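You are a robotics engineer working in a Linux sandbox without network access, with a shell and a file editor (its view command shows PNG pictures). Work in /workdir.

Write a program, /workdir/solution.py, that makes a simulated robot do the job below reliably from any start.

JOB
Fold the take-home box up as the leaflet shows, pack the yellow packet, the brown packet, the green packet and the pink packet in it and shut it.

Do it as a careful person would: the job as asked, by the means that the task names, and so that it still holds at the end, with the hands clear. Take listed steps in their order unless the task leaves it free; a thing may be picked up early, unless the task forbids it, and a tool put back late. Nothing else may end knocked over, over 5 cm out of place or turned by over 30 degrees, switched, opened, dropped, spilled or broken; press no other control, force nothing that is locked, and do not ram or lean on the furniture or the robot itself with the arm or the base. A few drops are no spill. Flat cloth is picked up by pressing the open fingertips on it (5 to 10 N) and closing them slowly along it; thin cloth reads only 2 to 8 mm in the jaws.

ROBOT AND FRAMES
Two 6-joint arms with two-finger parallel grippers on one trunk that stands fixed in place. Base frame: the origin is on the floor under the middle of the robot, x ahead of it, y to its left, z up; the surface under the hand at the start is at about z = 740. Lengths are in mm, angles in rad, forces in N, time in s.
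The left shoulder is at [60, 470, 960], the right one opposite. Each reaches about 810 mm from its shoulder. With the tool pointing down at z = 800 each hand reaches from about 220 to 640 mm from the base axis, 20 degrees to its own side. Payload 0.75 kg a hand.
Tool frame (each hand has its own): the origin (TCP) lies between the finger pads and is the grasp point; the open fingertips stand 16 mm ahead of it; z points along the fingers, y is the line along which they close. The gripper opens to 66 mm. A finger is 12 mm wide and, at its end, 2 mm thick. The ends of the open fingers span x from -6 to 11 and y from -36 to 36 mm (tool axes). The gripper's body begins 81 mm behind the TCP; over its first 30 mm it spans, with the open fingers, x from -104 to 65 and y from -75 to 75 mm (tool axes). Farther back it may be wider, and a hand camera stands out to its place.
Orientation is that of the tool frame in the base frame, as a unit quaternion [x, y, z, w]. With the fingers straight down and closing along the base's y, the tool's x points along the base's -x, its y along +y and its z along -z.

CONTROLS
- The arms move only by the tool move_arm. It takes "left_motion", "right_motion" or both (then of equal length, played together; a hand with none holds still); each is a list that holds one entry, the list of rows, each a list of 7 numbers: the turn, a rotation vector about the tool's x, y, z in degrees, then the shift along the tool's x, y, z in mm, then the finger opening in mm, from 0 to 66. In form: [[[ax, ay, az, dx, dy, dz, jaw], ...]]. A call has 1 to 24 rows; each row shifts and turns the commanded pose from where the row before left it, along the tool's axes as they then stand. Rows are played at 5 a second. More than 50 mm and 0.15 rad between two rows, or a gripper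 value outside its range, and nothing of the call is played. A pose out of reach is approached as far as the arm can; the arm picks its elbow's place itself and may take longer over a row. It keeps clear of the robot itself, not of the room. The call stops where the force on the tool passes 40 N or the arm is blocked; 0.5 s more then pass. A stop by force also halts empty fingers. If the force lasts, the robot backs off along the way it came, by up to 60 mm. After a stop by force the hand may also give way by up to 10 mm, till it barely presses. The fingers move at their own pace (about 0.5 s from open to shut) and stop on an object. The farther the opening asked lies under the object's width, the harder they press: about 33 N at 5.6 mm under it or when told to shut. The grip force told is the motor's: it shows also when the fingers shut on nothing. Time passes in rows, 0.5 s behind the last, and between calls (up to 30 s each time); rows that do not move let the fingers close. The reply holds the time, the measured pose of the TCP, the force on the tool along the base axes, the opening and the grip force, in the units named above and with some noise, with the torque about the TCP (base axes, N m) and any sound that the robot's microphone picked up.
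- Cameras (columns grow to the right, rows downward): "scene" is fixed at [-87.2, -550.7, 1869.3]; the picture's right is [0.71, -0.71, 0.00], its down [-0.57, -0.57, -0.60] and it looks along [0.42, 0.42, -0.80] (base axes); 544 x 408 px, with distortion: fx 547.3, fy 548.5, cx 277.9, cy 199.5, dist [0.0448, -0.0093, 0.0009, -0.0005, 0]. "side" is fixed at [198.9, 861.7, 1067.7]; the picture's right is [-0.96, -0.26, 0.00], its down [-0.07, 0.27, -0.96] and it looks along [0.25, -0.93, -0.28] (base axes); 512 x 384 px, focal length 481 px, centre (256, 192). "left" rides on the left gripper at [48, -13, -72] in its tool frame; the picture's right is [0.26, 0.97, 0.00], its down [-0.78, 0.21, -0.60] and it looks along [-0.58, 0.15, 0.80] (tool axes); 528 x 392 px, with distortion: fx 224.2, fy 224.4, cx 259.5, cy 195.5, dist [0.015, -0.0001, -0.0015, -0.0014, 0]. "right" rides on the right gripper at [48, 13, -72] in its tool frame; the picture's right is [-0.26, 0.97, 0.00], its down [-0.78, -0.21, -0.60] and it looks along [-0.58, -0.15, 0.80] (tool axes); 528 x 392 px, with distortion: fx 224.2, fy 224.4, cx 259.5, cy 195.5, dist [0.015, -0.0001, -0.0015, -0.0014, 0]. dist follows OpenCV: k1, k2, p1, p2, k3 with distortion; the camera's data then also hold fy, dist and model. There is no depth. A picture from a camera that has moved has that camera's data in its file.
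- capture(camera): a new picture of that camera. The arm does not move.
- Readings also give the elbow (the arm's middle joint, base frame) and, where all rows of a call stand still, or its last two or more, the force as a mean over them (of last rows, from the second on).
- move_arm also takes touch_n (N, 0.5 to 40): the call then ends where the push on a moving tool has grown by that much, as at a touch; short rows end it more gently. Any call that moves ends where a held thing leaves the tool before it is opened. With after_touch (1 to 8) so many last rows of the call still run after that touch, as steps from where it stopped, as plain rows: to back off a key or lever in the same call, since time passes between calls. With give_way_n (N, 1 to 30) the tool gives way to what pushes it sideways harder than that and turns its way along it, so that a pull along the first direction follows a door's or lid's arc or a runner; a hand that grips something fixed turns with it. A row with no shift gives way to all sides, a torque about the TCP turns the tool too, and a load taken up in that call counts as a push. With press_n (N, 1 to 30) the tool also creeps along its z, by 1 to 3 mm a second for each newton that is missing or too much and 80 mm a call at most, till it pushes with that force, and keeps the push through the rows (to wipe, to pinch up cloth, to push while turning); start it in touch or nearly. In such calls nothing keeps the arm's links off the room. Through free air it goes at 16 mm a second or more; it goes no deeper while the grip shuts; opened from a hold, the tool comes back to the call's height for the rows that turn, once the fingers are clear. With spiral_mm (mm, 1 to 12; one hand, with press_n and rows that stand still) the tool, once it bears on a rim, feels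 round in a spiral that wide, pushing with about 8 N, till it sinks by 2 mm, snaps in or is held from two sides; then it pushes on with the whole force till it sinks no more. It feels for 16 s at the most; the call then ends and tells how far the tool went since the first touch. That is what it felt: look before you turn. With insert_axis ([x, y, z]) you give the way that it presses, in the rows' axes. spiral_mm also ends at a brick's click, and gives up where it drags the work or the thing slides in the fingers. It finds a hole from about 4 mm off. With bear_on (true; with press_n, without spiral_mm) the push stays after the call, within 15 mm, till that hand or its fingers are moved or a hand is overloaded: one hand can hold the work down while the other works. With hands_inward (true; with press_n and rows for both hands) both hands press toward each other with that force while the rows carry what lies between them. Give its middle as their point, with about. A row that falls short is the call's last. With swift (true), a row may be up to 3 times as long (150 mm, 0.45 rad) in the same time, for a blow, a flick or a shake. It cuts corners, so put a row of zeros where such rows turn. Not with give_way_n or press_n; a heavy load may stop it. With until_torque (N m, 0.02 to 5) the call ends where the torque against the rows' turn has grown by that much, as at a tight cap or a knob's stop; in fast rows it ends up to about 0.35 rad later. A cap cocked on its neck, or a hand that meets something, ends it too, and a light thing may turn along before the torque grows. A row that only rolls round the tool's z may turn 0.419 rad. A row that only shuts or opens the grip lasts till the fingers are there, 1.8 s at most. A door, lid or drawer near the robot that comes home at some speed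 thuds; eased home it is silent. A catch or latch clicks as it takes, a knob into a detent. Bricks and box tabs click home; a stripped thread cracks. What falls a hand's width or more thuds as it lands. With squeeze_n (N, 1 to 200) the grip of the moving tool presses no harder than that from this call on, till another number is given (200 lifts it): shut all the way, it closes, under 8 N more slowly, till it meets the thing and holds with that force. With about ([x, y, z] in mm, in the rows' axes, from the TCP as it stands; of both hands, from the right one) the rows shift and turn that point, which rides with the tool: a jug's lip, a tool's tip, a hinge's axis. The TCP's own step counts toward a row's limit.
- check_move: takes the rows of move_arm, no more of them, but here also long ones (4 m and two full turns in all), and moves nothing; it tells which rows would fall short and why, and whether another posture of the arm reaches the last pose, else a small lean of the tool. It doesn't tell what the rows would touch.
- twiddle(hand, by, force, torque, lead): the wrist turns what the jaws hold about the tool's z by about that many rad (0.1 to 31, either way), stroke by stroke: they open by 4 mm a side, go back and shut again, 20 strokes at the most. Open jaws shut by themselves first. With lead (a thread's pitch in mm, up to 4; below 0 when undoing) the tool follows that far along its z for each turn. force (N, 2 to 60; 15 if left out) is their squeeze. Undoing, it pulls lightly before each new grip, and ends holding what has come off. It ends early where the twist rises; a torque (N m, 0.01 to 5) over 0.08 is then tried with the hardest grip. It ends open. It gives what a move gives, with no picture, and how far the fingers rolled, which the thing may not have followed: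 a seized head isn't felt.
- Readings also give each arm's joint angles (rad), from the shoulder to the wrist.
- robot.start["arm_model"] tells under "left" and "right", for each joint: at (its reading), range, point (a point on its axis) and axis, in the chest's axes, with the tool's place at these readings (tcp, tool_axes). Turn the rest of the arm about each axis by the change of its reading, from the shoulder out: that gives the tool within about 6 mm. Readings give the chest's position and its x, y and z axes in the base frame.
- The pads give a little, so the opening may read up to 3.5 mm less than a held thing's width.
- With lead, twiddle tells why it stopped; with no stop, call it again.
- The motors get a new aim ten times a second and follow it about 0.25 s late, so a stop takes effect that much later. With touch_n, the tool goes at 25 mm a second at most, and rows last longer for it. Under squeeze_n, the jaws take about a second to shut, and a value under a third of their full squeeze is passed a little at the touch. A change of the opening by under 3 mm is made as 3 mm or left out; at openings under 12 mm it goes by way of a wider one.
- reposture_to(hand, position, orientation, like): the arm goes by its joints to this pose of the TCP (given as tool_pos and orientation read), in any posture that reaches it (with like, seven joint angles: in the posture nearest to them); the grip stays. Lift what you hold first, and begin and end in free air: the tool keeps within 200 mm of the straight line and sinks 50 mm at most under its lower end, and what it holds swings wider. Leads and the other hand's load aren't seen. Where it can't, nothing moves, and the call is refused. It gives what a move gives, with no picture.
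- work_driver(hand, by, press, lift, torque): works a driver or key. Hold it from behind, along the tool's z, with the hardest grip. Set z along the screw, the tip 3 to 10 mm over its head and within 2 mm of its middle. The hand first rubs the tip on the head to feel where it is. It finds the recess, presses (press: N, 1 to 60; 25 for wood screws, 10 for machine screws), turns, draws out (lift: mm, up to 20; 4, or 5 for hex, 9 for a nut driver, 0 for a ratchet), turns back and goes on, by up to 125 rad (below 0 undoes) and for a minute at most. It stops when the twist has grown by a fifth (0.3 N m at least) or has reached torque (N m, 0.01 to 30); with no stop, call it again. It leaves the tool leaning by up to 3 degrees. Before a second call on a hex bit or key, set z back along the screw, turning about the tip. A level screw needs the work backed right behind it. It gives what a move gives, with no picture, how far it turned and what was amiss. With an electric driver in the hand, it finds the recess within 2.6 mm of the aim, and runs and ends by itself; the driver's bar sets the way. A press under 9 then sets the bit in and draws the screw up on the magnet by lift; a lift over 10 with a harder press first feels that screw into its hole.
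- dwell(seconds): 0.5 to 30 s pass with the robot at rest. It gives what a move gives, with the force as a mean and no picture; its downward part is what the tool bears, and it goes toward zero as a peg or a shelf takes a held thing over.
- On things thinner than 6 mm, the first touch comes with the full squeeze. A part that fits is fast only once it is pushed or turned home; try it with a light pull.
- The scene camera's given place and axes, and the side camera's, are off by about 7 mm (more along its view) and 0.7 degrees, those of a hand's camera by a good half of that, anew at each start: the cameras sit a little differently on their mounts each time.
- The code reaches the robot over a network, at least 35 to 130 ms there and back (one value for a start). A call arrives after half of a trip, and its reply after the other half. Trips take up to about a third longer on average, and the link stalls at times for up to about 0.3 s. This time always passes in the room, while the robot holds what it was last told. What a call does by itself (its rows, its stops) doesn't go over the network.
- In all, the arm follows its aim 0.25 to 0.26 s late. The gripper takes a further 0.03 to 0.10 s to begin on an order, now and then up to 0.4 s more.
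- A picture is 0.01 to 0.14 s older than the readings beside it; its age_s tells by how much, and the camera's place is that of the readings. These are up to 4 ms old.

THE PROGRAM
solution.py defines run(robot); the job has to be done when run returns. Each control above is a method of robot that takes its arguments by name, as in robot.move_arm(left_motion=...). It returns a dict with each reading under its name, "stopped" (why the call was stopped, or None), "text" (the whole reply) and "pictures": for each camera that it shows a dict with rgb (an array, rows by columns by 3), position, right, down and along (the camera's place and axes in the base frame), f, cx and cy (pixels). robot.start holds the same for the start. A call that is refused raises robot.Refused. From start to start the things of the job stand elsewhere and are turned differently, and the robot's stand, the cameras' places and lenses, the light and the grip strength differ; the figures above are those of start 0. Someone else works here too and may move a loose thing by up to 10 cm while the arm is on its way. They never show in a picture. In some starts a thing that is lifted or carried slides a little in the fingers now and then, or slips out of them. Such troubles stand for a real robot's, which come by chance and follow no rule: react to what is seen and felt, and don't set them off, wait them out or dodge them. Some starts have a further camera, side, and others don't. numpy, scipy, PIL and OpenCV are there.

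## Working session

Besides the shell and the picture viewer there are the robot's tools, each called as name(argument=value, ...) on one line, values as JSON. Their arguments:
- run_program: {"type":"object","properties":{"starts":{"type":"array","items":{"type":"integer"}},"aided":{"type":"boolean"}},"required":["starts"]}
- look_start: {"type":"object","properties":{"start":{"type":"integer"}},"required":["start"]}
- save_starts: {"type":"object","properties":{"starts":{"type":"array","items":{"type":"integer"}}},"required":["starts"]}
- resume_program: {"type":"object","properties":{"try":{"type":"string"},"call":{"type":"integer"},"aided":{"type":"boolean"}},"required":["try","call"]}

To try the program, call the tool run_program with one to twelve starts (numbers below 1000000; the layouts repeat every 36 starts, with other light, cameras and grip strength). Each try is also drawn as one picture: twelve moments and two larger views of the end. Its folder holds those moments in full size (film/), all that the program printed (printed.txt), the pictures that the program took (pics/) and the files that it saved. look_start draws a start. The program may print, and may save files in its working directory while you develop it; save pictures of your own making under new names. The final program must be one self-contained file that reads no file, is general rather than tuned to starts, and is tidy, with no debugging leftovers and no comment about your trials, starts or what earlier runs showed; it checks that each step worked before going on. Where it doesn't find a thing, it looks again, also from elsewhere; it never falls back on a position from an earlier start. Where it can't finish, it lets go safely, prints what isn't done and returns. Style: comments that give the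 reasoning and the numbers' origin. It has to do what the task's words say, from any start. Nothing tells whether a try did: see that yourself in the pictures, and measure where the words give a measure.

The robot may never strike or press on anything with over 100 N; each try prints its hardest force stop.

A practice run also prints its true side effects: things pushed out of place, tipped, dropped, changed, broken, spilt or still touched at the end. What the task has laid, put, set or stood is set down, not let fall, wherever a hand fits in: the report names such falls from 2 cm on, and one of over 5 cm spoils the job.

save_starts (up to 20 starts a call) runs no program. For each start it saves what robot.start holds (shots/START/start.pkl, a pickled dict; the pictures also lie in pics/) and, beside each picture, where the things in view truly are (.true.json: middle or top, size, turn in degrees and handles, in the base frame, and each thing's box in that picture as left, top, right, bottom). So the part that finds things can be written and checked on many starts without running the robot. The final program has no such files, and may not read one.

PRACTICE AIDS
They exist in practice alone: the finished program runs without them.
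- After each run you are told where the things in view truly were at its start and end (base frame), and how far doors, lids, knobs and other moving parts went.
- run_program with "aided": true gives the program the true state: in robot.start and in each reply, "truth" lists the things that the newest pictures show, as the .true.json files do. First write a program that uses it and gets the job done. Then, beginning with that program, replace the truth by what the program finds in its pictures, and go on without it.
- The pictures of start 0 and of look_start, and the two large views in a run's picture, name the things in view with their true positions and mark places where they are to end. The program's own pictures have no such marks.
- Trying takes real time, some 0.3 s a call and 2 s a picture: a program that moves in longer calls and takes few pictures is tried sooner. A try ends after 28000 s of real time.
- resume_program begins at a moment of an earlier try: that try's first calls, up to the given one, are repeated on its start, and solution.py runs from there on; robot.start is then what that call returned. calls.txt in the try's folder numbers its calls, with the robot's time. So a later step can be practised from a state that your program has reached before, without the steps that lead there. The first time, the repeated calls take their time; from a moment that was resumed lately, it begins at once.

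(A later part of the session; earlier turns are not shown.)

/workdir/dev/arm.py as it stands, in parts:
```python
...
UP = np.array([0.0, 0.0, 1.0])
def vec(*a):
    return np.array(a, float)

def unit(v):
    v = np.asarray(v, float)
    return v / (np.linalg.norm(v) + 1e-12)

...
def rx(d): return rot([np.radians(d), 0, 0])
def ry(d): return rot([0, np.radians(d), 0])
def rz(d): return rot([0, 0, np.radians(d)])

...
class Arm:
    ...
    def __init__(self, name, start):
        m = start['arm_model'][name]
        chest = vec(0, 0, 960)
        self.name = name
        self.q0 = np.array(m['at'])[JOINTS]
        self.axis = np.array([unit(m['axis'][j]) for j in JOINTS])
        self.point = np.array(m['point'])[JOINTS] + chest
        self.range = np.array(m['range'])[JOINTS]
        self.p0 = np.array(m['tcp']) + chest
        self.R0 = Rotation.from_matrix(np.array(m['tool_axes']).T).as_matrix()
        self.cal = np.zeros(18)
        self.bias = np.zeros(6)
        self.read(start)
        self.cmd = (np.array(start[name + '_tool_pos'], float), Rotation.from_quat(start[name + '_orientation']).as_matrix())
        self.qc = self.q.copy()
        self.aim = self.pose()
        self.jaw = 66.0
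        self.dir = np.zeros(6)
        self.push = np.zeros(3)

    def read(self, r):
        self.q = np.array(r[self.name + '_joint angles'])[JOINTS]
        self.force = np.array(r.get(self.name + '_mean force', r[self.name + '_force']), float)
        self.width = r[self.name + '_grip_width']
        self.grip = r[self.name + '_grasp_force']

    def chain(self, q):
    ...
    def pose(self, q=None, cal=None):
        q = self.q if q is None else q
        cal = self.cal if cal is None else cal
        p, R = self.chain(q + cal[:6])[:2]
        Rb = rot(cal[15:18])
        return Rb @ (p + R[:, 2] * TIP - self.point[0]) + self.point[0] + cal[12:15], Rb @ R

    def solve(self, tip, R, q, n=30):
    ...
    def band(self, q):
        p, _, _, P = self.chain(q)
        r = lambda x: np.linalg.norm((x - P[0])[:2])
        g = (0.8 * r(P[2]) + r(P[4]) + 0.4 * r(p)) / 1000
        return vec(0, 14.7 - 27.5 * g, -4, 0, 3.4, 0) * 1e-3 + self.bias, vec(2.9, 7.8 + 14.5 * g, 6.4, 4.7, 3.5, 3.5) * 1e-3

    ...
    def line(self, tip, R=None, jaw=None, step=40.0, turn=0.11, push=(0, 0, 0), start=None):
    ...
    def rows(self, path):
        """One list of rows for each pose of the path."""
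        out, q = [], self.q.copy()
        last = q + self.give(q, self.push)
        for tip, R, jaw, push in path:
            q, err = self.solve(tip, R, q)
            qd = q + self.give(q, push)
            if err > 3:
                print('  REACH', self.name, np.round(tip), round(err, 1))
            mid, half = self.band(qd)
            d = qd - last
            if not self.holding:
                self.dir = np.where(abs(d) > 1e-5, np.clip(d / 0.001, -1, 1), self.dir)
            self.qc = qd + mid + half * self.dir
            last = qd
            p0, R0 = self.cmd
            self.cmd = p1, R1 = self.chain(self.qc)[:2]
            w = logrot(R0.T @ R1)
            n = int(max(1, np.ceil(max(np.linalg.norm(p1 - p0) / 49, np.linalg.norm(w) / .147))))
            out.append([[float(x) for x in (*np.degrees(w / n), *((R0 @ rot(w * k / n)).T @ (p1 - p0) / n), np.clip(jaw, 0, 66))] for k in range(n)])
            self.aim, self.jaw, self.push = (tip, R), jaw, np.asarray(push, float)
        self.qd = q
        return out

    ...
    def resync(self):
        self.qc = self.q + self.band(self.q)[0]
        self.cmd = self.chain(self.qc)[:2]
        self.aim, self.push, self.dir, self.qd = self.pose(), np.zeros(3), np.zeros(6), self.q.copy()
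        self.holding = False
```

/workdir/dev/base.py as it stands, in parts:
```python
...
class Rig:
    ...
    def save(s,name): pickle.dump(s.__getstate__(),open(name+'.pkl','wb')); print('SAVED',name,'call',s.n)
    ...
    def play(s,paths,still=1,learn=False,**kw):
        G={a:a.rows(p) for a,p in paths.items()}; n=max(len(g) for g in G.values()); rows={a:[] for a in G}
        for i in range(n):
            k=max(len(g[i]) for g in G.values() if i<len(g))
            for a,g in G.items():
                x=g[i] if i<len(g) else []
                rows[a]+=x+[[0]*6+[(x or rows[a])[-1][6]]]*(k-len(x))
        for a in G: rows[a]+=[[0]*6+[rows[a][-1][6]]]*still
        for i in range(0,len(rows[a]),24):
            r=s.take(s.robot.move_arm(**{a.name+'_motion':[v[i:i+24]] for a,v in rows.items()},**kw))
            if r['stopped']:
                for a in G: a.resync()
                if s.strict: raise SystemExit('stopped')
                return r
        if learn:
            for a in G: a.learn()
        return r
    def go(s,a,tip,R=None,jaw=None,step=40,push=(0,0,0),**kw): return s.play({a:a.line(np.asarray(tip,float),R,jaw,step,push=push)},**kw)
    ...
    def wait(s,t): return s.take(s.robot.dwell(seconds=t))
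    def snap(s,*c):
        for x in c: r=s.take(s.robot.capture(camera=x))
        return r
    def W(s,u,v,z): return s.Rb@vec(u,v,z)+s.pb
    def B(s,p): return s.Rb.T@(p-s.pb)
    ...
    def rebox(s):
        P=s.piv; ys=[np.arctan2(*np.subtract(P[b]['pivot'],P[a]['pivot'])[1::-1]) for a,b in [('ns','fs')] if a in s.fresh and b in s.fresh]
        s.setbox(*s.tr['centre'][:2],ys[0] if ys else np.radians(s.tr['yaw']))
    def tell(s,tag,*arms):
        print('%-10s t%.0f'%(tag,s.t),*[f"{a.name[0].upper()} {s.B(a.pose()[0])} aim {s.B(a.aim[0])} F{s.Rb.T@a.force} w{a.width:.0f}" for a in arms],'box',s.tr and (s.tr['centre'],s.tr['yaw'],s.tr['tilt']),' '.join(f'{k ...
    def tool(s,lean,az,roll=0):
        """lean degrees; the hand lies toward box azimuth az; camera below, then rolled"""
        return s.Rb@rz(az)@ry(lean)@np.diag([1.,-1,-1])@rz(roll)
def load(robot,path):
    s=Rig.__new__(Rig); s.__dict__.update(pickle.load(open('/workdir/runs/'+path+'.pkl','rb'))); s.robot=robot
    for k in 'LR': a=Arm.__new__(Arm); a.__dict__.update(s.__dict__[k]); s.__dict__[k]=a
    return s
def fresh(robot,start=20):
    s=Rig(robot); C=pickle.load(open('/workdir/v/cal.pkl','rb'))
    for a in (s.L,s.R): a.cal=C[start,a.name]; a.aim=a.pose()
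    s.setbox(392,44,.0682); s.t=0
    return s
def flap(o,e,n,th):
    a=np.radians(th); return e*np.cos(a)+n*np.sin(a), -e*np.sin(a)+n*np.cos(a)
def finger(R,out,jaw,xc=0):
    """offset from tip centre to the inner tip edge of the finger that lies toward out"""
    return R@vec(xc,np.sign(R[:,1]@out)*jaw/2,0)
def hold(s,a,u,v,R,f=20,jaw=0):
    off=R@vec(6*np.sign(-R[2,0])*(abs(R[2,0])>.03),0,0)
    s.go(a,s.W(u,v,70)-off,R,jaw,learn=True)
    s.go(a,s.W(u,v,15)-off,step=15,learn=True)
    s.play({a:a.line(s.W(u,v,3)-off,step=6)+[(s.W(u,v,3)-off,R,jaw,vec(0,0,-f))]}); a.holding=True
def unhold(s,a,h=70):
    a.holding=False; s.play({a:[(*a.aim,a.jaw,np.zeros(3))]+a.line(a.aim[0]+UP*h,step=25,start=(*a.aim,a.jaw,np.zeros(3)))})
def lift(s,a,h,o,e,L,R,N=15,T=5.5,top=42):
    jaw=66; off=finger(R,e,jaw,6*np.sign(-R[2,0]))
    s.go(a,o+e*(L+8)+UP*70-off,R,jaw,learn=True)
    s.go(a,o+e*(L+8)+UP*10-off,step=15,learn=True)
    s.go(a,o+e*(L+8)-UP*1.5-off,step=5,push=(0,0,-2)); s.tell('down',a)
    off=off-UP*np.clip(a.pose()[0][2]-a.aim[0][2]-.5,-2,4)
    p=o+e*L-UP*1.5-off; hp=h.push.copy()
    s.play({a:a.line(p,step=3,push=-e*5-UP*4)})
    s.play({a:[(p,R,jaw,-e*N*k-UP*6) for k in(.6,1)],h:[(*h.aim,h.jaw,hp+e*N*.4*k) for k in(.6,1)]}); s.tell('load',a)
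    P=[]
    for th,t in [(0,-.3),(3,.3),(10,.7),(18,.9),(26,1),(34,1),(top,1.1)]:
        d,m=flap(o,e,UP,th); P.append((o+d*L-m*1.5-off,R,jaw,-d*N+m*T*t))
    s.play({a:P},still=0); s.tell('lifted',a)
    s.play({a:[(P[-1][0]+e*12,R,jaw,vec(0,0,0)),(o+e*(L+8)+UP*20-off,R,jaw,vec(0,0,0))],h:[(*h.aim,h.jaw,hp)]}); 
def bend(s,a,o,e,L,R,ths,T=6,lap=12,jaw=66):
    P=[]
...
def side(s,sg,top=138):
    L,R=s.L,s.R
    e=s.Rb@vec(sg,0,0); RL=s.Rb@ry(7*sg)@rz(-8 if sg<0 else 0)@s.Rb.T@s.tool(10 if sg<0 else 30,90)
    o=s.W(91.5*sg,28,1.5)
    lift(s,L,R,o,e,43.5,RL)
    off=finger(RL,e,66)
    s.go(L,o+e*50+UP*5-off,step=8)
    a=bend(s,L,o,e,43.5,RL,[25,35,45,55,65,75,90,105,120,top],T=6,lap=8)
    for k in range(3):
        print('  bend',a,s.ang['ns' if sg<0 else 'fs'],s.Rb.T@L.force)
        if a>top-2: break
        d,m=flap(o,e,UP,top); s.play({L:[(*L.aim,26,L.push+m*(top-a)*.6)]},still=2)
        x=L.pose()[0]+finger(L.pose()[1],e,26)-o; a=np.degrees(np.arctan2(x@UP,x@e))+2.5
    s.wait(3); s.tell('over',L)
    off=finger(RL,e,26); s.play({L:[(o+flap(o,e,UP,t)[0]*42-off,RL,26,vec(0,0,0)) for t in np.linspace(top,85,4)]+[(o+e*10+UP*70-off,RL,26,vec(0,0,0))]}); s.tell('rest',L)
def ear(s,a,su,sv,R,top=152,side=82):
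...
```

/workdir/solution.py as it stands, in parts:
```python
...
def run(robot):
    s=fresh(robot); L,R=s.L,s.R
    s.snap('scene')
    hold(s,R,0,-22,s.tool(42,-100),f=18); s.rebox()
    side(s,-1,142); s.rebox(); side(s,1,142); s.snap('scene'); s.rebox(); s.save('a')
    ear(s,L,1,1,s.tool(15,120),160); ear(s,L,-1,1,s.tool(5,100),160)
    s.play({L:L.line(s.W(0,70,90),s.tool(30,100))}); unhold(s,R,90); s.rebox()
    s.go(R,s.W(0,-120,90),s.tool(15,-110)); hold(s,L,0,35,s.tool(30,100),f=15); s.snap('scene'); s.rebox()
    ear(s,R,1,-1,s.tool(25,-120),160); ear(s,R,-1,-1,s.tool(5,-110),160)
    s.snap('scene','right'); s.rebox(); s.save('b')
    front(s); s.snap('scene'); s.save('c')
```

View /workdir/start0/pics/000_scene.png

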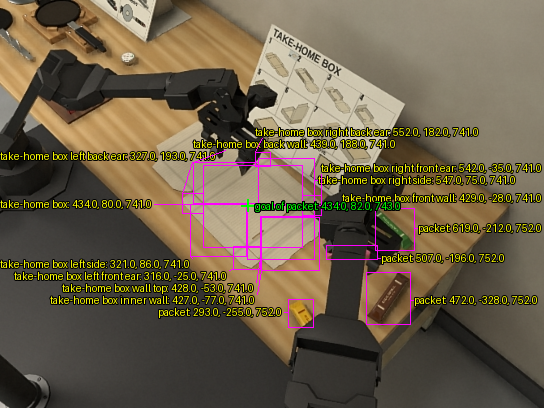

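View /workdir/runs/017_start20/film/11_18s.png

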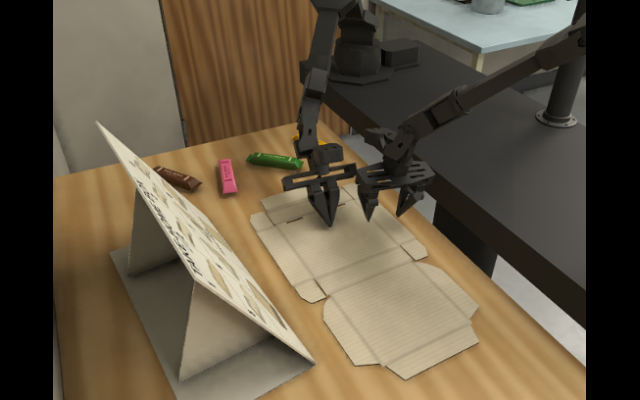

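```bash
cd /workdir; ls runs/003_start0 runs/003_start0/pics runs/004_start20/pics runs/005_start0/pics runs/006_start20/pics| head -120; cat shots/20/pics/*scene*.true.json | python3 -c "
import json,sys
d=json.load(sys.stdin)
for x in (d if isinstance(d,list) else d.get('things',d)): print(x)"
```

```text
runs/003_start0:
calls.txt
film
film.png
pics
printed.txt
solution.py

runs/003_start0/pics:
000_left.json
000_left.png
000_right.json
000_right.png
000_scene.json
000_scene.png
000_side.json
000_side.png
005_left.json
005_left.png
008_left.json
008_left.png
010_left.json
010_left.png
012_left.json
012_left.png
014_left.json
014_left.png
015_side.json
015_side.png

runs/004_start20/pics:
000_left.json
000_left.png
000_right.json
000_right.png
000_scene.json
000_scene.png
000_side.json
000_side.png
003_left.json
003_left.png
006_left.json
006_left.png
010_left.json
010_left.png
013_left.json
013_left.png
017_left.json
017_left.png
020_left.json
020_left.png
025_left.json
025_left.png
027_left.json
027_left.png
032_left.json
032_left.png
034_left.json
034_left.png
039_left.json
039_left.png
041_left.json
041_left.png
047_left.json
047_left.png
049_left.json
049_left.png
054_left.json
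054_left.png
056_left.json
056_left.png
063_right.json
063_right.png
065_right.json
065_right.png
070_right.json
070_right.png
072_right.json
072_right.png
077_right.json
077_right.png
079_right.json
079_right.png
084_right.json
084_right.png
087_right.json
087_right.png
091_right.json
091_right.png
094_right.json
094_right.png
098_right.json
098_right.png
101_right.json
101_right.png
105_right.json
105_right.png
108_right.json
108_right.png
112_right.json
112_right.png
115_right.json
115_right.png

runs/005_start0/pics:
000_left.json
000_left.png
000_right.json
000_right.png
000_scene.json
000_scene.png
000_side.json
000_side.png
089_side.json
089_side.png
090_left.json
090_left.png
092_side.json
092_side.png
093_left.json
{'name': 'take-home box', 'centre': [392.0, 44.0, 741.0], 'size': [183.0, 173.0, 3.0], 'yaw': 4.0, 'tilt': 0, 'foot_top_z': [740.0, 743.0], 'box': [228, 203, 357, 287]}
{'name': 'packet', 'centre': [287.0, -279.0, 752.0], 'size': [136.0, 30.0, 24.0], 'yaw': 111.0, 'tilt': 0, 'foot_top_z': [740.0, 764.0], 'box': [243, 135, 292, 161]}
{'name': 'take-home box inside', 'top': [392.0, 46.0, 743.0], 'size': [156.0, 136.0], 'yaw': 4.0}
{'name': 'packet', 'centre': [634.0, -286.0, 752.0], 'size': [136.0, 30.0, 24.0], 'yaw': 125.0, 'tilt': 0, 'foot_top_z': [740.0, 764.0], 'box': [101, 169, 153, 195]}
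{'name': 'packet', 'centre': [405.0, -251.0, 752.0], 'size': [136.0, 30.0, 24.0], 'yaw': 139.0, 'tilt': 0, 'foot_top_z': [740.0, 764.0], 'box': [196, 155, 256, 174]}
{'name': 'packet', 'centre': [524.0, -243.0, 752.0], 'size': [136.0, 30.0, 24.0], 'yaw': -102.0, 'tilt': 0, 'foot_top_z': [740.0, 764.0], 'box': [168, 162, 189, 198]}
{'name': 'take-home box left side', 'centre': [279.0, 36.0, 741.0], 'moves': 'turns', 'axis': [-0.07, 1.0, 0.0], 'pivot': [301.0, 38.0, 741.0], 'now': 0.0, 'shut_open': [90.0, 0.0], 'box': [307, 197, 374, 249]}
{'name': 'take-home box back wall', 'centre': [385.0, 152.0, 741.0], 'moves': 'turns', 'axis': [1.0, 0.07, 0.0], 'pivot': [387.0, 130.0, 741.0], 'now': -0.0, 'shut_open': [90.0, 0.0], 'box': [273, 250, 371, 302]}
{'name': 'take-home box left back ear', 'centre': [272.0, 144.0, 741.0], 'handles': [[280.0, 162.0, 741.0]], 'moves': 'turns', 'axis': [1.0, 0.07, 0.0], 'pivot': [273.0, 119.0, 741.0], 'now': 0.0, 'shut_open': [90.0, 0.0], 'box': [356, 241, 386, 265]}
{'name': 'take-home box inner wall', 'centre': [403.0, -113.0, 741.0], 'handles': [[404.0, -126.0, 741.0]], 'moves': 'turns', 'axis': [-1.0, -0.07, 0.0], 'pivot': [402.0, -92.0, 741.0], 'now': 0.0, 'shut_open': [90.0, 0.0], 'box': [211, 182, 292, 217]}
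{'name': 'take-home box front wall', 'centre': [400.0, -64.0, 741.0], 'moves': 'turns', 'axis': [-1.0, -0.07, 0.0], 'pivot': [398.0, -42.0, 741.0], 'now': -0.0, 'shut_open': [90.0, 0.0], 'box': [218, 192, 305, 231]}
{'name': 'take-home box left front ear', 'centre': [287.0, -74.0, 741.0], 'handles': [[297.0, -94.0, 741.0]], 'moves': 'turns', 'axis': [-1.0, -0.07, 0.0], 'pivot': [285.0, -47.0, 741.0], 'now': -0.0, 'shut_open': [90.0, 0.0], 'box': [294, 187, 322, 203]}
{'name': 'take-home box right side', 'centre': [505.0, 52.0, 741.0], 'moves': 'turns', 'axis': [0.07, -1.0, 0.0], 'pivot': [484.0, 50.0, 741.0], 'now': 0.0, 'shut_open': [90.0, 0.0], 'box': [209, 232, 271, 295]}
{'name': 'take-home box wall top', 'centre': [401.0, -89.0, 741.0], 'moves': 'turns', 'axis': [-1.0, -0.07, 0.0], 'pivot': [401.0, -85.0, 741.0], 'now': -0.0, 'shut_open': [90.0, 0.0], 'box': [219, 191, 293, 218]}
{'name': 'take-home box right back ear', 'centre': [498.0, 159.0, 741.0], 'handles': [[492.0, 177.0, 741.0]], 'moves': 'turns', 'axis': [1.0, 0.07, 0.0], 'pivot': [500.0, 135.0, 741.0], 'now': 0.0, 'shut_open': [90.0, 0.0], 'box': [251, 285, 285, 311]}
{'name': 'take-home box lid', 'centre': [378.0, 255.0, 741.0], 'moves': 'turns', 'axis': [1.0, 0.07, 0.0], 'pivot': [384.0, 173.0, 741.0], 'now': 0.0, 'shut_open': [90.0, 0.0], 'box': [288, 264, 435, 374]}
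```

```bash
cd /workdir; cat > dev/geo.py <<'EOF'
from scipy.spatial import cKDTree
def _shell(f,h0,h1,st=5):
    P=[]
    for h in np.linspace(h0,h1,int((h1-h0)/st)+2):
        x0,x1,y0,y1=f(h); X=np.linspace(x0,x1,int((x1-x0)/st)+2); Y=np.linspace(y0,y1,int((y1-y0)/st)+2)
        P+=[(x,y,-h) for x in X for y in Y if h in(h0,h1) or x in(x0,x1) or y in(y0,y1)]
    return np.array(P)
_FING=np.vstack([_shell(lambda h:(-6-.4*h,5+.25*h,.07*h,1.5+.42*h),0,65,3),_shell(lambda h:(-26,26,3,30),62,97)])
def _body(cy): return {'rail':_shell(lambda h:(-22,22,-75,75),97,123),'cam':_shell(lambda h:(35,65,cy-15,cy+15),75,110),'dummy':_shell(lambda h:(-104,-20,-22,22),115,160),'motor':_shell(lambda h:(-25,25,-35,35),123,216,8)}
_BODY={'left':_body(-13),'right':_body(13)}
def handpts(a,tip,R,jaw,q=None):
    D=dict(_BODY[a.name]); D['f+']=_FING+[0,jaw/2,0]; D['f-']=_FING*[1,-1,1]-[0,jaw/2,0]
    D={k:v@R.T+tip for k,v in D.items()}
    if q is not None:
        P=a.chain(q)[3]; w=tip-R[:,2]*216; d=unit(P[2]-w); n=unit(np.cross(d,UP)); m=np.cross(d,n)
        D['fore']=np.array([w+d*t+30*(n*np.cos(b)+m*np.sin(b)) for t in range(-20,300,12) for b in np.arange(0,6.28,.5)])
    return D
def gap(A,B):
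    ka=[k for k,v in A.items() for _ in v]; kb=[k for k,v in B.items() for _ in v]
    d,i=cKDTree(np.vstack(list(B.values()))).query(np.vstack(list(A.values()))); j=d.argmin()
    return round(float(d[j]),1),ka[j],kb[i[j]]
EOF
cat > t6.py <<'EOF'
exec(open('dev/arm.py').read());exec(open('dev/base.py').read());exec(open('dev/geo.py').read())
class Rb: start=pickle.load(open('shots/20/start.pkl','rb'))
s=fresh(Rb); L,R=s.L,s.R
def P(a,p,Rt,jaw):
    q,e=a.solve(p,Rt,a.q,200); return handpts(a,p,Rt,jaw,q),np.degrees(q),e
for nm,hv,hl,haz,ll,pv,rr in [('017',-22,42,-100,10,28,-8),('015',-15,42,-100,10,28,-8),('n',0,30,-100,30,0,0),('n',0,25,-90,30,0,0),('n',0,30,-90,25,0,0),('n',0,35,-80,25,0,0),('n',0,25,-120,30,0,0)]:
    H,qh,e=P(R,s.W(0,hv,3),s.tool(hl,haz),0); print(nm,hv,hl,haz,ll,pv,'qh',qh,round(e,1))
    for sg in(-1,1):
        e=s.Rb@vec(sg,0,0); RL=s.Rb@ry(7*sg)@rz(rr if sg<0 else 0)@s.Rb.T@s.tool(ll if sg<0 else 30,90); o=s.W(91.5*sg,pv,1.5)
        for th,jaw in[(0,66),(42,66),(90,26),(142,26)]:
            d,m=flap(o,e,UP,th); A,q,er=P(L,o+d*43.5-finger(RL,e,jaw),RL,jaw); print('   ',sg,th,gap(A,H),q,round(er,1))
EOF
python3 t6.py
```

```text
017 -22 42 -100 10 28 qh [ 47.4  46.9  88.9  72.3  24.  -98.2] 0.0
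    -1 0 (38.3, 'dummy', 'rail') [ 61.4  34.3 102.2  -2.5  32.2 -32.7] 0.0
    -1 42 (30.1, 'rail', 'dummy') [ 60.1  31.2 100.6  -1.9  36.8 -34.5] 0.0
    -1 90 (29.3, 'rail', 'dummy') [ 58.4  30.2  99.5  -1.3  38.9 -36.6] 0.0
    -1 142 (21.2, 'dummy', 'dummy') [ 54.6  34.7  95.   -0.2  38.9 -41.3] 0.0
    1 0 (75.2, 'f-', 'f-') [ 32.4  53.4  69.2  36.   50.4 -74.4] 0.0
    1 42 (69.9, 'f-', 'f-') [ 33.2  48.4  72.9  35.3  51.  -72.8] 0.0
    1 90 (70.2, 'dummy', 'dummy') [ 34.   45.3  76.4  35.5  50.3 -72.4] 0.0
    1 142 (37.8, 'dummy', 'dummy') [ 36.4  42.8  85.4  39.1  44.  -75.7] 0.0
015 -15 42 -100 10 28 qh [ 48.   47.5  87.4  70.7  23.8 -96. ] 0.0
    -1 0 (33.5, 'f+', 'f+') [ 61.4  34.3 102.2  -2.5  32.2 -32.7] 0.0
    -1 42 (23.8, 'rail', 'dummy') [ 60.1  31.2 100.6  -1.9  36.8 -34.5] 0.0
    -1 90 (22.5, 'rail', 'dummy') [ 58.4  30.2  99.5  -1.3  38.9 -36.6] 0.0
    -1 142 (20.0, 'dummy', 'dummy') [ 54.6  34.7  95.   -0.2  38.9 -41.3] 0.0
    1 0 (70.2, 'f-', 'f-') [ 32.4  53.4  69.2  36.   50.4 -74.4] 0.0
    1 42 (64.7, 'f-', 'f-') [ 33.2  48.4  72.9  35.3  51.  -72.8] 0.0
    1 90 (66.4, 'f-', 'dummy') [ 34.   45.3  76.4  35.5  50.3 -72.4] 0.0
    1 142 (33.8, 'dummy', 'dummy') [ 36.4  42.8  85.4  39.1  44.  -75.7] 0.0
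n 0 30 -100 30 0 qh [ 51.5  50.4  74.5  30.8  31.9 -54.4] 0.0
    -1 0 (20.8, 'f+', 'f+') [ 58.6  33.  112.9  58.9   9.1 -87.3] 0.0
    -1 42 (13.8, 'rail', 'dummy') [ 57.2  29.2 111.8  41.4  12.9 -70.7] 0.0
    -1 90 (1.1, 'rail', 'dummy') [ 55.6  28.2 110.2  36.9  15.5 -67.2] 0.0
    -1 142 (0.8, 'f+', 'f+') [ 51.5  32.9 105.5  40.8  17.2 -74.5] 0.0
    1 0 (27.6, 'f-', 'f-') [ 34.8  56.7  62.2  34.2  52.1 -69.5] 0.0
    1 42 (9.6, 'rail', 'dummy') [ 35.6  51.7  66.2  33.7  52.6 -68.2] 0.0
    1 90 (2.4, 'rail', 'dummy') [ 36.4  48.5  70.   33.9  51.6 -67.8] 0.0
    1 142 (5.1, 'rail', 'dummy') [ 38.9  45.7  79.4  37.1  45.1 -70.8] 0.0
n 0 25 -90 30 0 qh [ 51.1  53.9  65.4  25.3  43.7 -57.7] 0.0
    -1 0 (20.7, 'f+', 'f+') [ 58.6  33.  112.9  58.9   9.1 -87.3] 0.0
    -1 42 (7.3, 'rail', 'dummy') [ 57.2  29.2 111.8  41.4  12.9 -70.7] 0.0
    -1 90 (0.9, 'rail', 'dummy') [ 55.6  28.2 110.2  36.9  15.5 -67.2] 0.0
    -1 142 (0.5, 'f+', 'f+') [ 51.5  32.9 105.5  40.8  17.2 -74.5] 0.0
    1 0 (20.7, 'f-', 'f-') [ 34.8  56.7  62.2  34.2  52.1 -69.5] 0.0
    1 42 (7.3, 'rail', 'dummy') [ 35.6  51.7  66.2  33.7  52.6 -68.2] 0.0
    1 90 (0.9, 'rail', 'dummy') [ 36.4  48.5  70.   33.9  51.6 -67.8] 0.0
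    1 142 (0.5, 'f-', 'f-') [ 38.9  45.7  79.4  37.1  45.1 -70.8] 0.0
n 0 30 -90 25 0 qh [ 49.9  52.5  70.2  34.1  38.8 -66.4] 0.0
    -1 0 (21.0, 'f+', 'f+') [ 59.9  33.3 109.5  22.6  12.9 -50.2] 0.0
    -1 42 (7.6, 'rail', 'dummy') [ 58.5  29.7 108.3  18.3  17.7 -46.8] 0.0
    -1 90 (1.1, 'rail', 'dummy') [ 56.9  28.8 106.6  17.7  20.4 -47.4] 0.0
    -1 142 (1.0, 'f+', 'f+') [ 52.9  33.5 102.   21.6  21.4 -54.7] 0.0
    1 0 (23.6, 'f-', 'f-') [ 34.8  56.7  62.2  34.2  52.1 -69.5] 0.0
    1 42 (9.9, 'rail', 'dummy') [ 35.6  51.7  66.2  33.7  52.6 -68.2] 0.0
    1 90 (1.6, 'rail', 'dummy') [ 36.4  48.5  70.   33.9  51.6 -67.8] 0.0
    1 142 (1.8, 'f-', 'f-') [ 38.9  45.7  79.4  37.1  45.1 -70.8] 0.0
n 0 35 -80 25 0 qh [ 47.2  54.7  67.8  43.7  44.3 -84.2] 0.0
    -1 0 (28.8, 'f+', 'f+') [ 59.9  33.3 109.5  22.6  12.9 -50.2] 0.0
    -1 42 (13.4, 'rail', 'dummy') [ 58.5  29.7 108.3  18.3  17.7 -46.8] 0.0
    -1 90 (6.2, 'rail', 'dummy') [ 56.9  28.8 106.6  17.7  20.4 -47.4] 0.0
    -1 142 (7.7, 'f+', 'f+') [ 52.9  33.5 102.   21.6  21.4 -54.7] 0.0
    1 0 (23.2, 'f-', 'f-') [ 34.8  56.7  62.2  34.2  52.1 -69.5] 0.0
    1 42 (18.8, 'f-', 'f-') [ 35.6  51.7  66.2  33.7  52.6 -68.2] 0.0
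    1 90 (9.6, 'rail', 'dummy') [ 36.4  48.5  70.   33.9  51.6 -67.8] 0.0
    1 142 (2.2, 'f-', 'f-') [ 38.9  45.7  79.4  37.1  45.1 -70.8] 0.0
n 0 25 -120 30 0 qh [ 55.8  50.   73.3   7.7  31.3 -12.9] 0.0
    -1 0 (3.4, 'f+', 'rail') [ 58.6  33.  112.9  58.9   9.1 -87.3] 0.0
    -1 42 (0.6, 'f+', 'rail') [ 57.2  29.2 111.8  41.4  12.9 -70.7] 0.0
    -1 90 (0.8, 'f+', 'rail') [ 55.6  28.2 110.2  36.9  15.5 -67.2] 0.0
    -1 142 (0.3, 'f+', 'f+') [ 51.5  32.9 105.5  40.8  17.2 -74.5] 0.0
    1 0 (23.4, 'rail', 'dummy') [ 34.8  56.7  62.2  34.2  52.1 -69.5] 0.0
    1 42 (2.0, 'rail', 'dummy') [ 35.6  51.7  66.2  33.7  52.6 -68.2] 0.0
    1 90 (1.2, 'rail', 'dummy') [ 36.4  48.5  70.   33.9  51.6 -67.8] 0.0
    1 142 (0.4, 'dummy', 'dummy') [ 38.9  45.7  79.4  37.1  45.1 -70.8] 0.0
```

```bash
cd /workdir; python3 - <<'EOF'
import re
s=open('dev/arm.py').read()
s=s.replace("""        self.qc = self.q + self.band(self.q)[0]
        self.cmd = self.chain(self.qc)[:2]
""","""        self.qc = self.q.copy()
        self.cmd = self.told
""")
s=s.replace("""        self.width = r[self.name + '_grip_width']
""","""        self.told = np.array(r[self.name + '_tool_pos'], float), Rotation.from_quat(r[self.name + '_orientation']).as_matrix()
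        self.width = r[self.name + '_grip_width']
""")
open('dev/arm.py','w').write(s)
EOF
cat > dev/e4.py <<'EOF'

def run(robot):
    s=load(robot,'015_start20/a'); L,R=s.L,s.R
    s.snap('scene'); s.rebox()
    Rt=s.tool(15,120); e=s.Rb@vec(1,0,0); d,m=flap(0,e,UP,80); o=s.W(91.5,83.2,1.5); ev=s.Rb@vec(0,1,0)
    def at(th,k=1):
        dd,mm=flap(o,ev,m,th); return (o+d*27+dd*36-mm*9*k,Rt,0,mm*1.2*k*(th>10))
    s.go(L,at(-25)[0]+UP*50,Rt,0,learn=True); s.go(L,at(-25)[0],step=15,learn=True)
    def fold(top,hold,back):
        s.play({L:[at(t) for t in np.r_[np.arange(back,top-5,15),top]]}); s.tell('at',L)
        while hold>0: s.wait(min(30,hold)); hold-=30
        s.tell('held',L)
        s.play({L:[at(t) for t in np.r_[np.arange(top,back,-15),back]]}); s.tell('free',L)
    fold(100,0,15); fold(100,0,15); fold(100,5,15); fold(100,30,15); fold(100,90,15); s.wait(30); s.tell('later',L)
    s.play({L:L.line(L.aim[0]+UP*50)}); s.go(L,at(120,-1)[0]+UP*50); s.go(L,at(120,-1)[0],step=15)
    s.play({L:[at(t,-1) for t in range(120,-1,-15)]}); s.wait(3); s.tell('open',L)
    s.play({L:[at(t,-1) for t in range(0,91,15)]}); s.tell('free',L); s.wait(30); s.tell('later',L)
EOF
cat dev/arm.py dev/base.py dev/e4.py > solution.py
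```

```text
(no output)
```

resume_program(try="015_start20", call=28, aided=true)

```text
start 20: the program ran to its end; ended at 277 s after 26 calls; force stops 0; side effects: take home box is still touched; picture: runs/018_start20/film.png
truly, at the start (base frame, mm): take-home box middle [392.0, 44.0, 741.0], turned 4.0 degrees; packet middle [287.0, -279.0, 752.0], turned 111.0 degrees; take-home box inside top [392.0, 46.0, 743.0], turned 4.0 degrees; packet middle [634.0, -286.0, 752.0], turned 125.0 degrees; packet middle [405.0, -251.0, 752.0], turned 139.0 degrees; packet middle [524.0, -243.0, 752.0], turned -102.0 degrees; take-home box left side middle [279.0, 36.0, 741.0], turned to 0.0 degrees (shut 90.0, open 0.0); take-home box back wall middle [385.0, 152.0, 741.0], turned to -0.0 degrees (shut 90.0, open 0.0); take-home box left back ear middle [272.0, 144.0, 741.0], turned to 0.0 degrees (shut 90.0, open 0.0); take-home box inner wall middle [403.0, -113.0, 741.0], turned to 0.0 degrees (shut 90.0, open 0.0); take-home box front wall middle [400.0, -64.0, 741.0], turned to -0.0 degrees (shut 90.0, open 0.0); take-home box left front ear middle [287.0, -74.0, 741.0], turned to -0.0 degrees (shut 90.0, open 0.0); take-home box right side middle [505.0, 52.0, 741.0], turned to 0.0 degrees (shut 90.0, open 0.0); take-home box wall top middle [401.0, -89.0, 741.0], turned to -0.0 degrees (shut 90.0, open 0.0); take-home box right back ear middle [498.0, 159.0, 741.0], turned to 0.0 degrees (shut 90.0, open 0.0); take-home box lid middle [378.0, 255.0, 741.0], turned to 0.0 degrees (shut 90.0, open 0.0)
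truly, at the end (base frame, mm): take-home box middle [393.0, 42.0, 741.0], turned 3.0 degrees; packet middle [287.0, -279.0, 752.0], turned 111.0 degrees; take-home box inside top [393.0, 43.0, 743.0], turned 3.0 degrees; packet middle [634.0, -286.0, 752.0], turned 125.0 degrees; packet middle [405.0, -251.0, 752.0], turned 139.0 degrees; packet middle [524.0, -243.0, 752.0], turned -102.0 degrees; take-home box right back ear middle [473.0, 152.0, 765.0], turned to 27.1 degrees (shut 90.0, open 0.0); take-home box back wall middle [386.0, 150.0, 741.0], turned to 0.1 degrees (shut 90.0, open 0.0); take-home box front wall middle [399.0, -67.0, 742.0], turned to 0.1 degrees (shut 90.0, open 0.0); take-home box right side middle [490.0, 47.0, 762.0], turned to 73.7 degrees (shut 90.0, open 0.0); take-home box wall top middle [401.0, -91.0, 742.0], turned to -0.0 degrees (shut 90.0, open 0.0); take-home box left side middle [280.0, 35.0, 742.0], turned to 0.1 degrees (shut 90.0, open 0.0); take-home box right front ear middle [498.0, -63.0, 762.0], turned to -1.9 degrees (shut 90.0, open 0.0); take-home box inner wall middle [402.0, -116.0, 742.0], turned to -0.0 degrees (shut 90.0, open 0.0); take-home box left front ear middle [287.0, -75.0, 742.0], turned to 0.0 degrees (shut 90.0, open 0.0); take-home box right lid wing middle [483.0, 262.0, 742.0], turned to 0.1 degrees (shut 90.0, open 0.0)
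truly, parts that move: take-home box left side turns from 90 (shut) to 0 (open) degrees: 0 at the start, 0 to 0.2 on the way, 0.1 at the end; take-home box back wall turns from 90 (shut) to 0 (open) degrees: -0 at the start, -0 to 0.1 on the way, 0.1 at the end; take-home box left back ear turns from 90 (shut) to 0 (open) degrees: 0 at the start, 0 to 0.1 on the way, 0.1 at the end; take-home box inner wall turns from 90 (shut) to 0 (open) degrees: 0 at the start, 0 to 0 on the way, -0 at the end; take-home box front wall turns from 90 (shut) to 0 (open) degrees: -0 at the start, -0 to 0.3 on the way, 0.1 at the end; take-home box left front ear turns from 90 (shut) to 0 (open) degrees: -0 at the start, -0 to -0 on the way, 0 at the end; take-home box right side turns from 90 (shut) to 0 (open) degrees: 0 at the start, 0 to 141.8 on the way, 73.7 at the end; take-home box wall top turns from 90 (shut) to 0 (open) degrees: -0 at the start, -0 to -0 on the way, -0 at the end
9.7 85.8 34.5] F[-4.2  4.3 -0.1] w0 box ([393.0, 42.0, 741.0], 4.0, 0) fs=87 ffe=-2 fbe=94
held       t56 L [60.  85.1 34.2] aim [59.7 85.8 34.5] F[-4.2  4.3 -0.1] w0 box ([393.0, 42.0, 741.0], 4.0, 0) fs=87 ffe=-2 fbe=94
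free       t59 L [ 91.6 117.1  26.3] aim [ 95.6 120.3  28.2] F[-4.4  2.8  0.5] w0 box ([393.0, 42.0, 741.0], 4.0, 0) fs=81 ffe=-2 fbe=46
at         t61 L [60.3 85.3 34.2] aim [59.7 85.8 34.5] F[-3.1  4.4  1.5] w0 box ([393.0, 42.0, 741.0], 4.0, 0) fs=82 ffe=-2 fbe=94
held       t61 L [60.3 85.3 34.2] aim [59.7 85.8 34.5] F[-3.1  4.4  1.5] w0 box ([393.0, 42.0, 741.0], 4.0, 0) fs=82 ffe=-2 fbe=94
free       t63 L [ 92.5 118.   26.2] aim [ 95.6 120.3  28.2] F[-4.7  3.1  1.6] w0 box ([393.0, 42.0, 741.0], 4.0, 0) fs=80 ffe=-2 fbe=49
at         t65 L [59.7 84.6 33.8] aim [59.7 85.8 34.5] F[-4.3  3.8  1.3] w0 box ([393.0, 42.0, 741.0], 4.0, 0) fs=82 ffe=-2 fbe=94
held       t71 L [59.5 83.3 33.8] aim [59.7 85.8 34.5] F[-3.1  3.7  1.1] w0 box ([393.0, 42.0, 741.0], 4.0, 0) fs=82 ffe=-2 fbe=96
free       t73 L [ 92.  118.6  26.2] aim [ 95.6 120.3  28.2] F[-5.7  2.7  1. ] w0 box ([393.0, 42.0, 741.0], 4.0, 0) fs=81 ffe=-2 fbe=55
at         t75 L [59.5 84.9 34.5] aim [59.7 85.8 34.5] F[-3.6  5.3  0.4] w0 box ([393.0, 42.0, 741.0], 4.0, 0) fs=82 ffe=-2 fbe=94
held       t106 L [59.3 82.5 34.1] aim [59.7 85.8 34.5] F[-1.6  2.1  1.4] w0 box ([393.0, 42.0, 741.0], 4.0, 0) fs=82 ffe=-2 fbe=97
free       t108 L [ 92.3 118.6  27.2] aim [ 95.6 120.3  28.2] F[-4.8  3.9  1.6] w0 box ([393.0, 42.0, 741.0], 4.0, 0) fs=80 ffe=-2 fbe=56
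at         t110 L [59.4 85.5 34.9] aim [59.7 85.8 34.5] F[-3.9  5.   1. ] w0 box ([393.0, 42.0, 741.0], 4.0, 0) fs=81 ffe=-2 fbe=93
held       t202 L [59.  83.5 30.8] aim [59.7 85.8 34.5] F[-0.2  0.6  0.9] w0 box ([393.0, 42.0, 741.0], 3.0, 0) fs=82 ffe=-2 fbe=96
free       t204 L [ 92.2 118.1  28.1] aim [ 95.6 120.3  28.2] F[-4.3  2.8  1.2] w0 box ([393.0, 42.0, 741.0], 3.0, 0) fs=79 ffe=-2 fbe=56
later      t234 L [ 93.5 118.3  26.4] aim [ 95.6 120.3  28.2] F[-1.9  1.3  0.8] w0 box ([393.0, 42.0, 741.0], 3.0, 0) fs=79 ffe=-2 fbe=56
open       t244 L [ 87.5 116.4  28.6] aim [ 87.3 119.2  29.7] F[-4.2  2.5  1. ] w0 box ([393.0, 42.0, 741.0], 3.0, 0) fs=74 ffe=-2 fbe=11
free       t247 L [61.6 75.9 33.7] aim [60.7 74.2 34.3] F[-4.3  3.7  1. ] w0 box ([393.0, 42.0, 741.0], 3.0, 0) fs=74 ffe=-2 fbe=27
later      t277 L [61.2 73.6 32.5] aim [60.7 74.2 34.3] F[-1.6  1.8  0.8] w0 box ([393.0, 42.0, 741.0], 3.0, 0) fs=74 ffe=-2 fbe=27
```

```bash
cd /workdir
cat > dev/e5.py <<'EOF'
def tv(s,lean,side=0,flip=1):
    """jaws along v; hand leans toward -v by lean and toward -u by side"""
    return s.Rb@rx(lean)@ry(-side)@rz(90*flip)@np.diag([1.,-1,-1])@rz(0)
def run(robot):
    s=load(robot,'015_start20/a'); L,R=s.L,s.R
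    s.snap('scene'); s.rebox()
    side(s,-1,142); s.rebox()
    ear(s,L,1,1,s.tool(15,120),150); ear(s,L,-1,1,s.tool(5,100),150)
    s.play({L:L.line(s.W(0,70,90),s.tool(30,100))}); unhold(s,R,90); s.rebox()
    s.go(R,s.W(0,-120,90),s.tool(15,-110)); hold(s,L,0,35,s.tool(30,100),f=15); s.snap('scene'); s.rebox()
    ear(s,R,1,-1,s.tool(25,-120),150); ear(s,R,-1,-1,s.tool(5,-110),150)
    s.snap('scene','right'); s.rebox(); s.save('b')
EOF
cat dev/arm.py dev/base.py dev/e5.py > solution.py
```

```text
(no output)
```

resume_program(try="015_start20", call=28, aided=true)

```text
start 20: the program crashed; ended at 118 s after 37 calls; force stops 1, the hardest at 40 N; side effects: take home box is still touched; picture: runs/019_start20/film.png
truly, at the start (base frame, mm): take-home box middle [392.0, 44.0, 741.0], turned 4.0 degrees; packet middle [287.0, -279.0, 752.0], turned 111.0 degrees; take-home box inside top [392.0, 46.0, 743.0], turned 4.0 degrees; packet middle [634.0, -286.0, 752.0], turned 125.0 degrees; packet middle [405.0, -251.0, 752.0], turned 139.0 degrees; packet middle [524.0, -243.0, 752.0], turned -102.0 degrees; take-home box left side middle [279.0, 36.0, 741.0], turned to 0.0 degrees (shut 90.0, open 0.0); take-home box back wall middle [385.0, 152.0, 741.0], turned to -0.0 degrees (shut 90.0, open 0.0); take-home box left back ear middle [272.0, 144.0, 741.0], turned to 0.0 degrees (shut 90.0, open 0.0); take-home box inner wall middle [403.0, -113.0, 741.0], turned to 0.0 degrees (shut 90.0, open 0.0); take-home box front wall middle [400.0, -64.0, 741.0], turned to -0.0 degrees (shut 90.0, open 0.0); take-home box left front ear middle [287.0, -74.0, 741.0], turned to -0.0 degrees (shut 90.0, open 0.0); take-home box right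 side middle [505.0, 52.0, 741.0], turned to 0.0 degrees (shut 90.0, open 0.0); take-home box wall top middle [401.0, -89.0, 741.0], turned to -0.0 degrees (shut 90.0, open 0.0); take-home box right back ear middle [498.0, 159.0, 741.0], turned to 0.0 degrees (shut 90.0, open 0.0); take-home box lid middle [378.0, 255.0, 741.0], turned to 0.0 degrees (shut 90.0, open 0.0)
truly, at the end (base frame, mm): take-home box middle [409.0, 52.0, 741.0], turned 1.0 degrees; packet middle [287.0, -279.0, 752.0], turned 111.0 degrees; take-home box inside top [409.0, 53.0, 743.0], turned 1.0 degrees; packet middle [634.0, -286.0, 752.0], turned 125.0 degrees; packet middle [405.0, -251.0, 752.0], turned 139.0 degrees; packet middle [524.0, -243.0, 752.0], turned -102.0 degrees; take-home box back wall middle [406.0, 160.0, 742.0], turned to 0.0 degrees (shut 90.0, open 0.0); take-home box left front ear middle [299.0, -61.0, 742.0], turned to 0.2 degrees (shut 90.0, open 0.0); take-home box front wall middle [412.0, -57.0, 742.0], turned to 0.3 degrees (shut 90.0, open 0.0); take-home box right back ear middle [481.0, 142.0, 768.0], turned to 77.1 degrees (shut 90.0, open 0.0); take-home box wall top middle [412.0, -82.0, 742.0], turned to 0.1 degrees (shut 90.0, open 0.0); take-home box right side middle [506.0, 54.0, 762.0], turned to 75.4 degrees (shut 90.0, open 0.0); take-home box inner wall middle [413.0, -106.0, 742.0], turned to 0.0 degrees (shut 90.0, open 0.0); take-home box left side middle [296.0, 49.0, 742.0], turned to 0.2 degrees (shut 90.0, open 0.0); take-home box left back ear middle [294.0, 156.0, 742.0], turned to 0.1 degrees (shut 90.0, open 0.0); take-home box right front ear middle [483.0, -37.0, 769.0], turned to 75.7 degrees (shut 90.0, open 0.0)
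truly, parts that move: take-home box left side turns from 90 (shut) to 0 (open) degrees: 0 at the start, 0 to 0.2 on the way, 0.2 at the end; take-home box back wall turns from 90 (shut) to 0 (open) degrees: -0 at the start, -0 to 0.1 on the way, 0 at the end; take-home box left back ear turns from 90 (shut) to 0 (open) degrees: 0 at the start, 0 to 0.1 on the way, 0.1 at the end; take-home box inner wall turns from 90 (shut) to 0 (open) degrees: 0 at the start, 0 to 0 on the way, 0 at the end; take-home box front wall turns from 90 (shut) to 0 (open) degrees: -0 at the start, -0 to 0.6 on the way, 0.3 at the end; take-home box left front ear turns from 90 (shut) to 0 (open) degrees: -0 at the start, -0 to 0.2 on the way, 0.2 at the end; take-home box right side turns from 90 (shut) to 0 (open) degrees: 0 at the start, 0 to 81.3 on the way, 75.4 at the end; take-home box wall top turns from 90 (shut) to 0 (open) degrees: -0 at the start, -0 to 0.1 on the way, 0.1 at the end
down       t55 L [-111.2   19.7    4.7] aim [-111.5   17.6    4.9] F[-3.2  2.9  8.5] w66 box ([393.0, 42.0, 741.0], 4.0, 0) fs=81 ffe=-2 fbe=-2
load       t58 L [-99.   18.9   6.3] aim [-103.5   17.6    4.2] F[-13.5   2.2  -0.5] w66 box ([396.0, 41.0, 741.0], 3.0, 0) fs=81 ffe=-2 fbe=-2
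lifted     t60 L [-70.9  26.7  32.5] aim [-93.3  17.6  33.7] F[-0.9  0.6 -3.1] w66 box ([399.0, 41.0, 741.0], 1.0, 0) fs=81 ffe=-2 fbe=-2
  bend 153.03352107247827 0.0 [-2.5  3.7  0.9]
over       t69 L [-45.   31.9  21. ] aim [-51.7  26.2  26.1] F[-2.3  3.2  1.5] w26 box ([399.0, 41.0, 741.0], 1.0, 0) fs=81 ffe=-2 fbe=-2
rest       t71 L [-86.4  23.8  75.9] aim [-88.7  26.2  73.1] F[ 2.5 -3.6 -2.4] w26 box ([399.0, 41.0, 741.0], 1.0, 0) fs=81 ffe=-2 fbe=-2
ear        t80 L [72.1 57.  33.8] aim [69.7 56.5 31.8] F[-4.6  4.5  0.9] w0 box ([399.0, 41.0, 741.0], 1.0, 0) fs=74 ffe=-2 fbe=139
rest       t81 L [69.3 59.1 83.2] aim [69.7 56.5 81.8] F[-0.1  0.  -2.9] w0 box ([399.0, 41.0, 741.0], 1.0, 0) fs=74 ffe=-2 fbe=77
ear        t91 L [-72.3  54.   30.5] aim [-69.7  56.5  31.8] F[-2.4  3.9  0.8] w0 box ([399.0, 41.0, 741.0], 1.0, 0) fs=74 ffe=-2 fbe=77
rest       t92 L [-70.1  57.5  80.1] aim [-69.7  56.5  81.8] F[-0.2 -0.1 -2.9] w0 box ([399.0, 41.0, 741.0], 1.0, 0) fs=74 ffe=-2 fbe=77
ear        t110 R [ 69.5 -59.9  25.6] aim [ 69.7 -56.5  31.8] F[-5.1 -5.3  1.2] w0 box ([399.0, 42.0, 741.0], 1.0, 0) fs=75 ffe=137 fbe=77
rest       t112 R [ 70.6 -60.7  76.1] aim [ 69.7 -56.5  81.8] F[-1.  -0.5 -3.2] w0 box ([399.0, 42.0, 741.0], 1.0, 0) fs=75 ffe=76 fbe=77
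  !! stopped in row 13 (right hand): the force on the tool passed its limit at 40 N (the readings are from after the stop) (hand on the other arm); the commanded pose is now the measured one ["right joints allow a turn about the tool's z of: [3.142, -2.793]", 'stops so far: 1, the hardest at 40 N', 'stopped in row 13 (right hand): the force on the tool passed its limit at 40 N (the readings are from after the stop) (hand on the other arm); the commanded pose is now the measured one']
stopped
```

```bash
cd /workdir; python3 - <<'EOF'
s=open('dev/arm.py').read()
s=s.replace("""            self.qc = qd + mid + half * self.dir
""","""            if push[2] < -1:
                self.dir[1] = 1
            self.qc = qd + mid + half * self.dir
""")
open('dev/arm.py','w').write(s)
s=open('dev/base.py').read()
s=s.replace("""        G={a:a.rows(p)""","""        g=(99,)
        for i in range(max(len(p) for p in paths.values())):
            H=[handpts(a,*(paths[a][min(i,len(paths[a])-1)][:3] if a in paths else (*a.pose(),a.width))) for a in(s.L,s.R)]
            if np.linalg.norm(H[0]['rail'][0]-H[1]['rail'][0])<330: g=min(g,gap(*H)+(i,))
        if g[0]<10: print('  GAP',g)
        G={a:a.rows(p)""")
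s=s.replace("hp+e*N*.4*k","hp+e*N*.5*k")
s=s.replace("s.play({a:P},still=0); s.tell('lifted',a)","s.play({a:P},still=0); s.tell('lifted',a,h); good=(a.pose()[0]-a.aim[0])@-e<10")
s=s.replace("h:[(*h.aim,h.jaw,hp)]}); \n","h:[(*h.aim,h.jaw,hp)]}); return good\n")
s=s.replace("    lift(s,L,R,o,e,43.5,RL)\n","""    for k in range(4):
        o=s.W(91.5*sg,22,1.5)
        if lift(s,L,R,o,e,43.5,RL): break
        s.rebox()
    else: raise SystemExit('no lift')
""")
s=s.replace("s.tell('load',a)","s.tell('load',a,h)")
open('dev/base.py','w').write(s)
s=open('dev/e5.py').read()
s=s.replace("hold(s,L,0,35,s.tool(30,100),f=15)","hold(s,L,0,55,s.tool(35,95),f=15)").replace("s.tool(5,-110)","s.tool(12,-110)").replace("s.rebox()\n    ear(s,L,1,1","s.rebox(); s.save('a')\n    ear(s,L,1,1")
open('dev/e5.py','w').write(s)
EOF
cat dev/arm.py dev/geo.py dev/base.py dev/e5.py > solution.py
```

```text
(no output)
```

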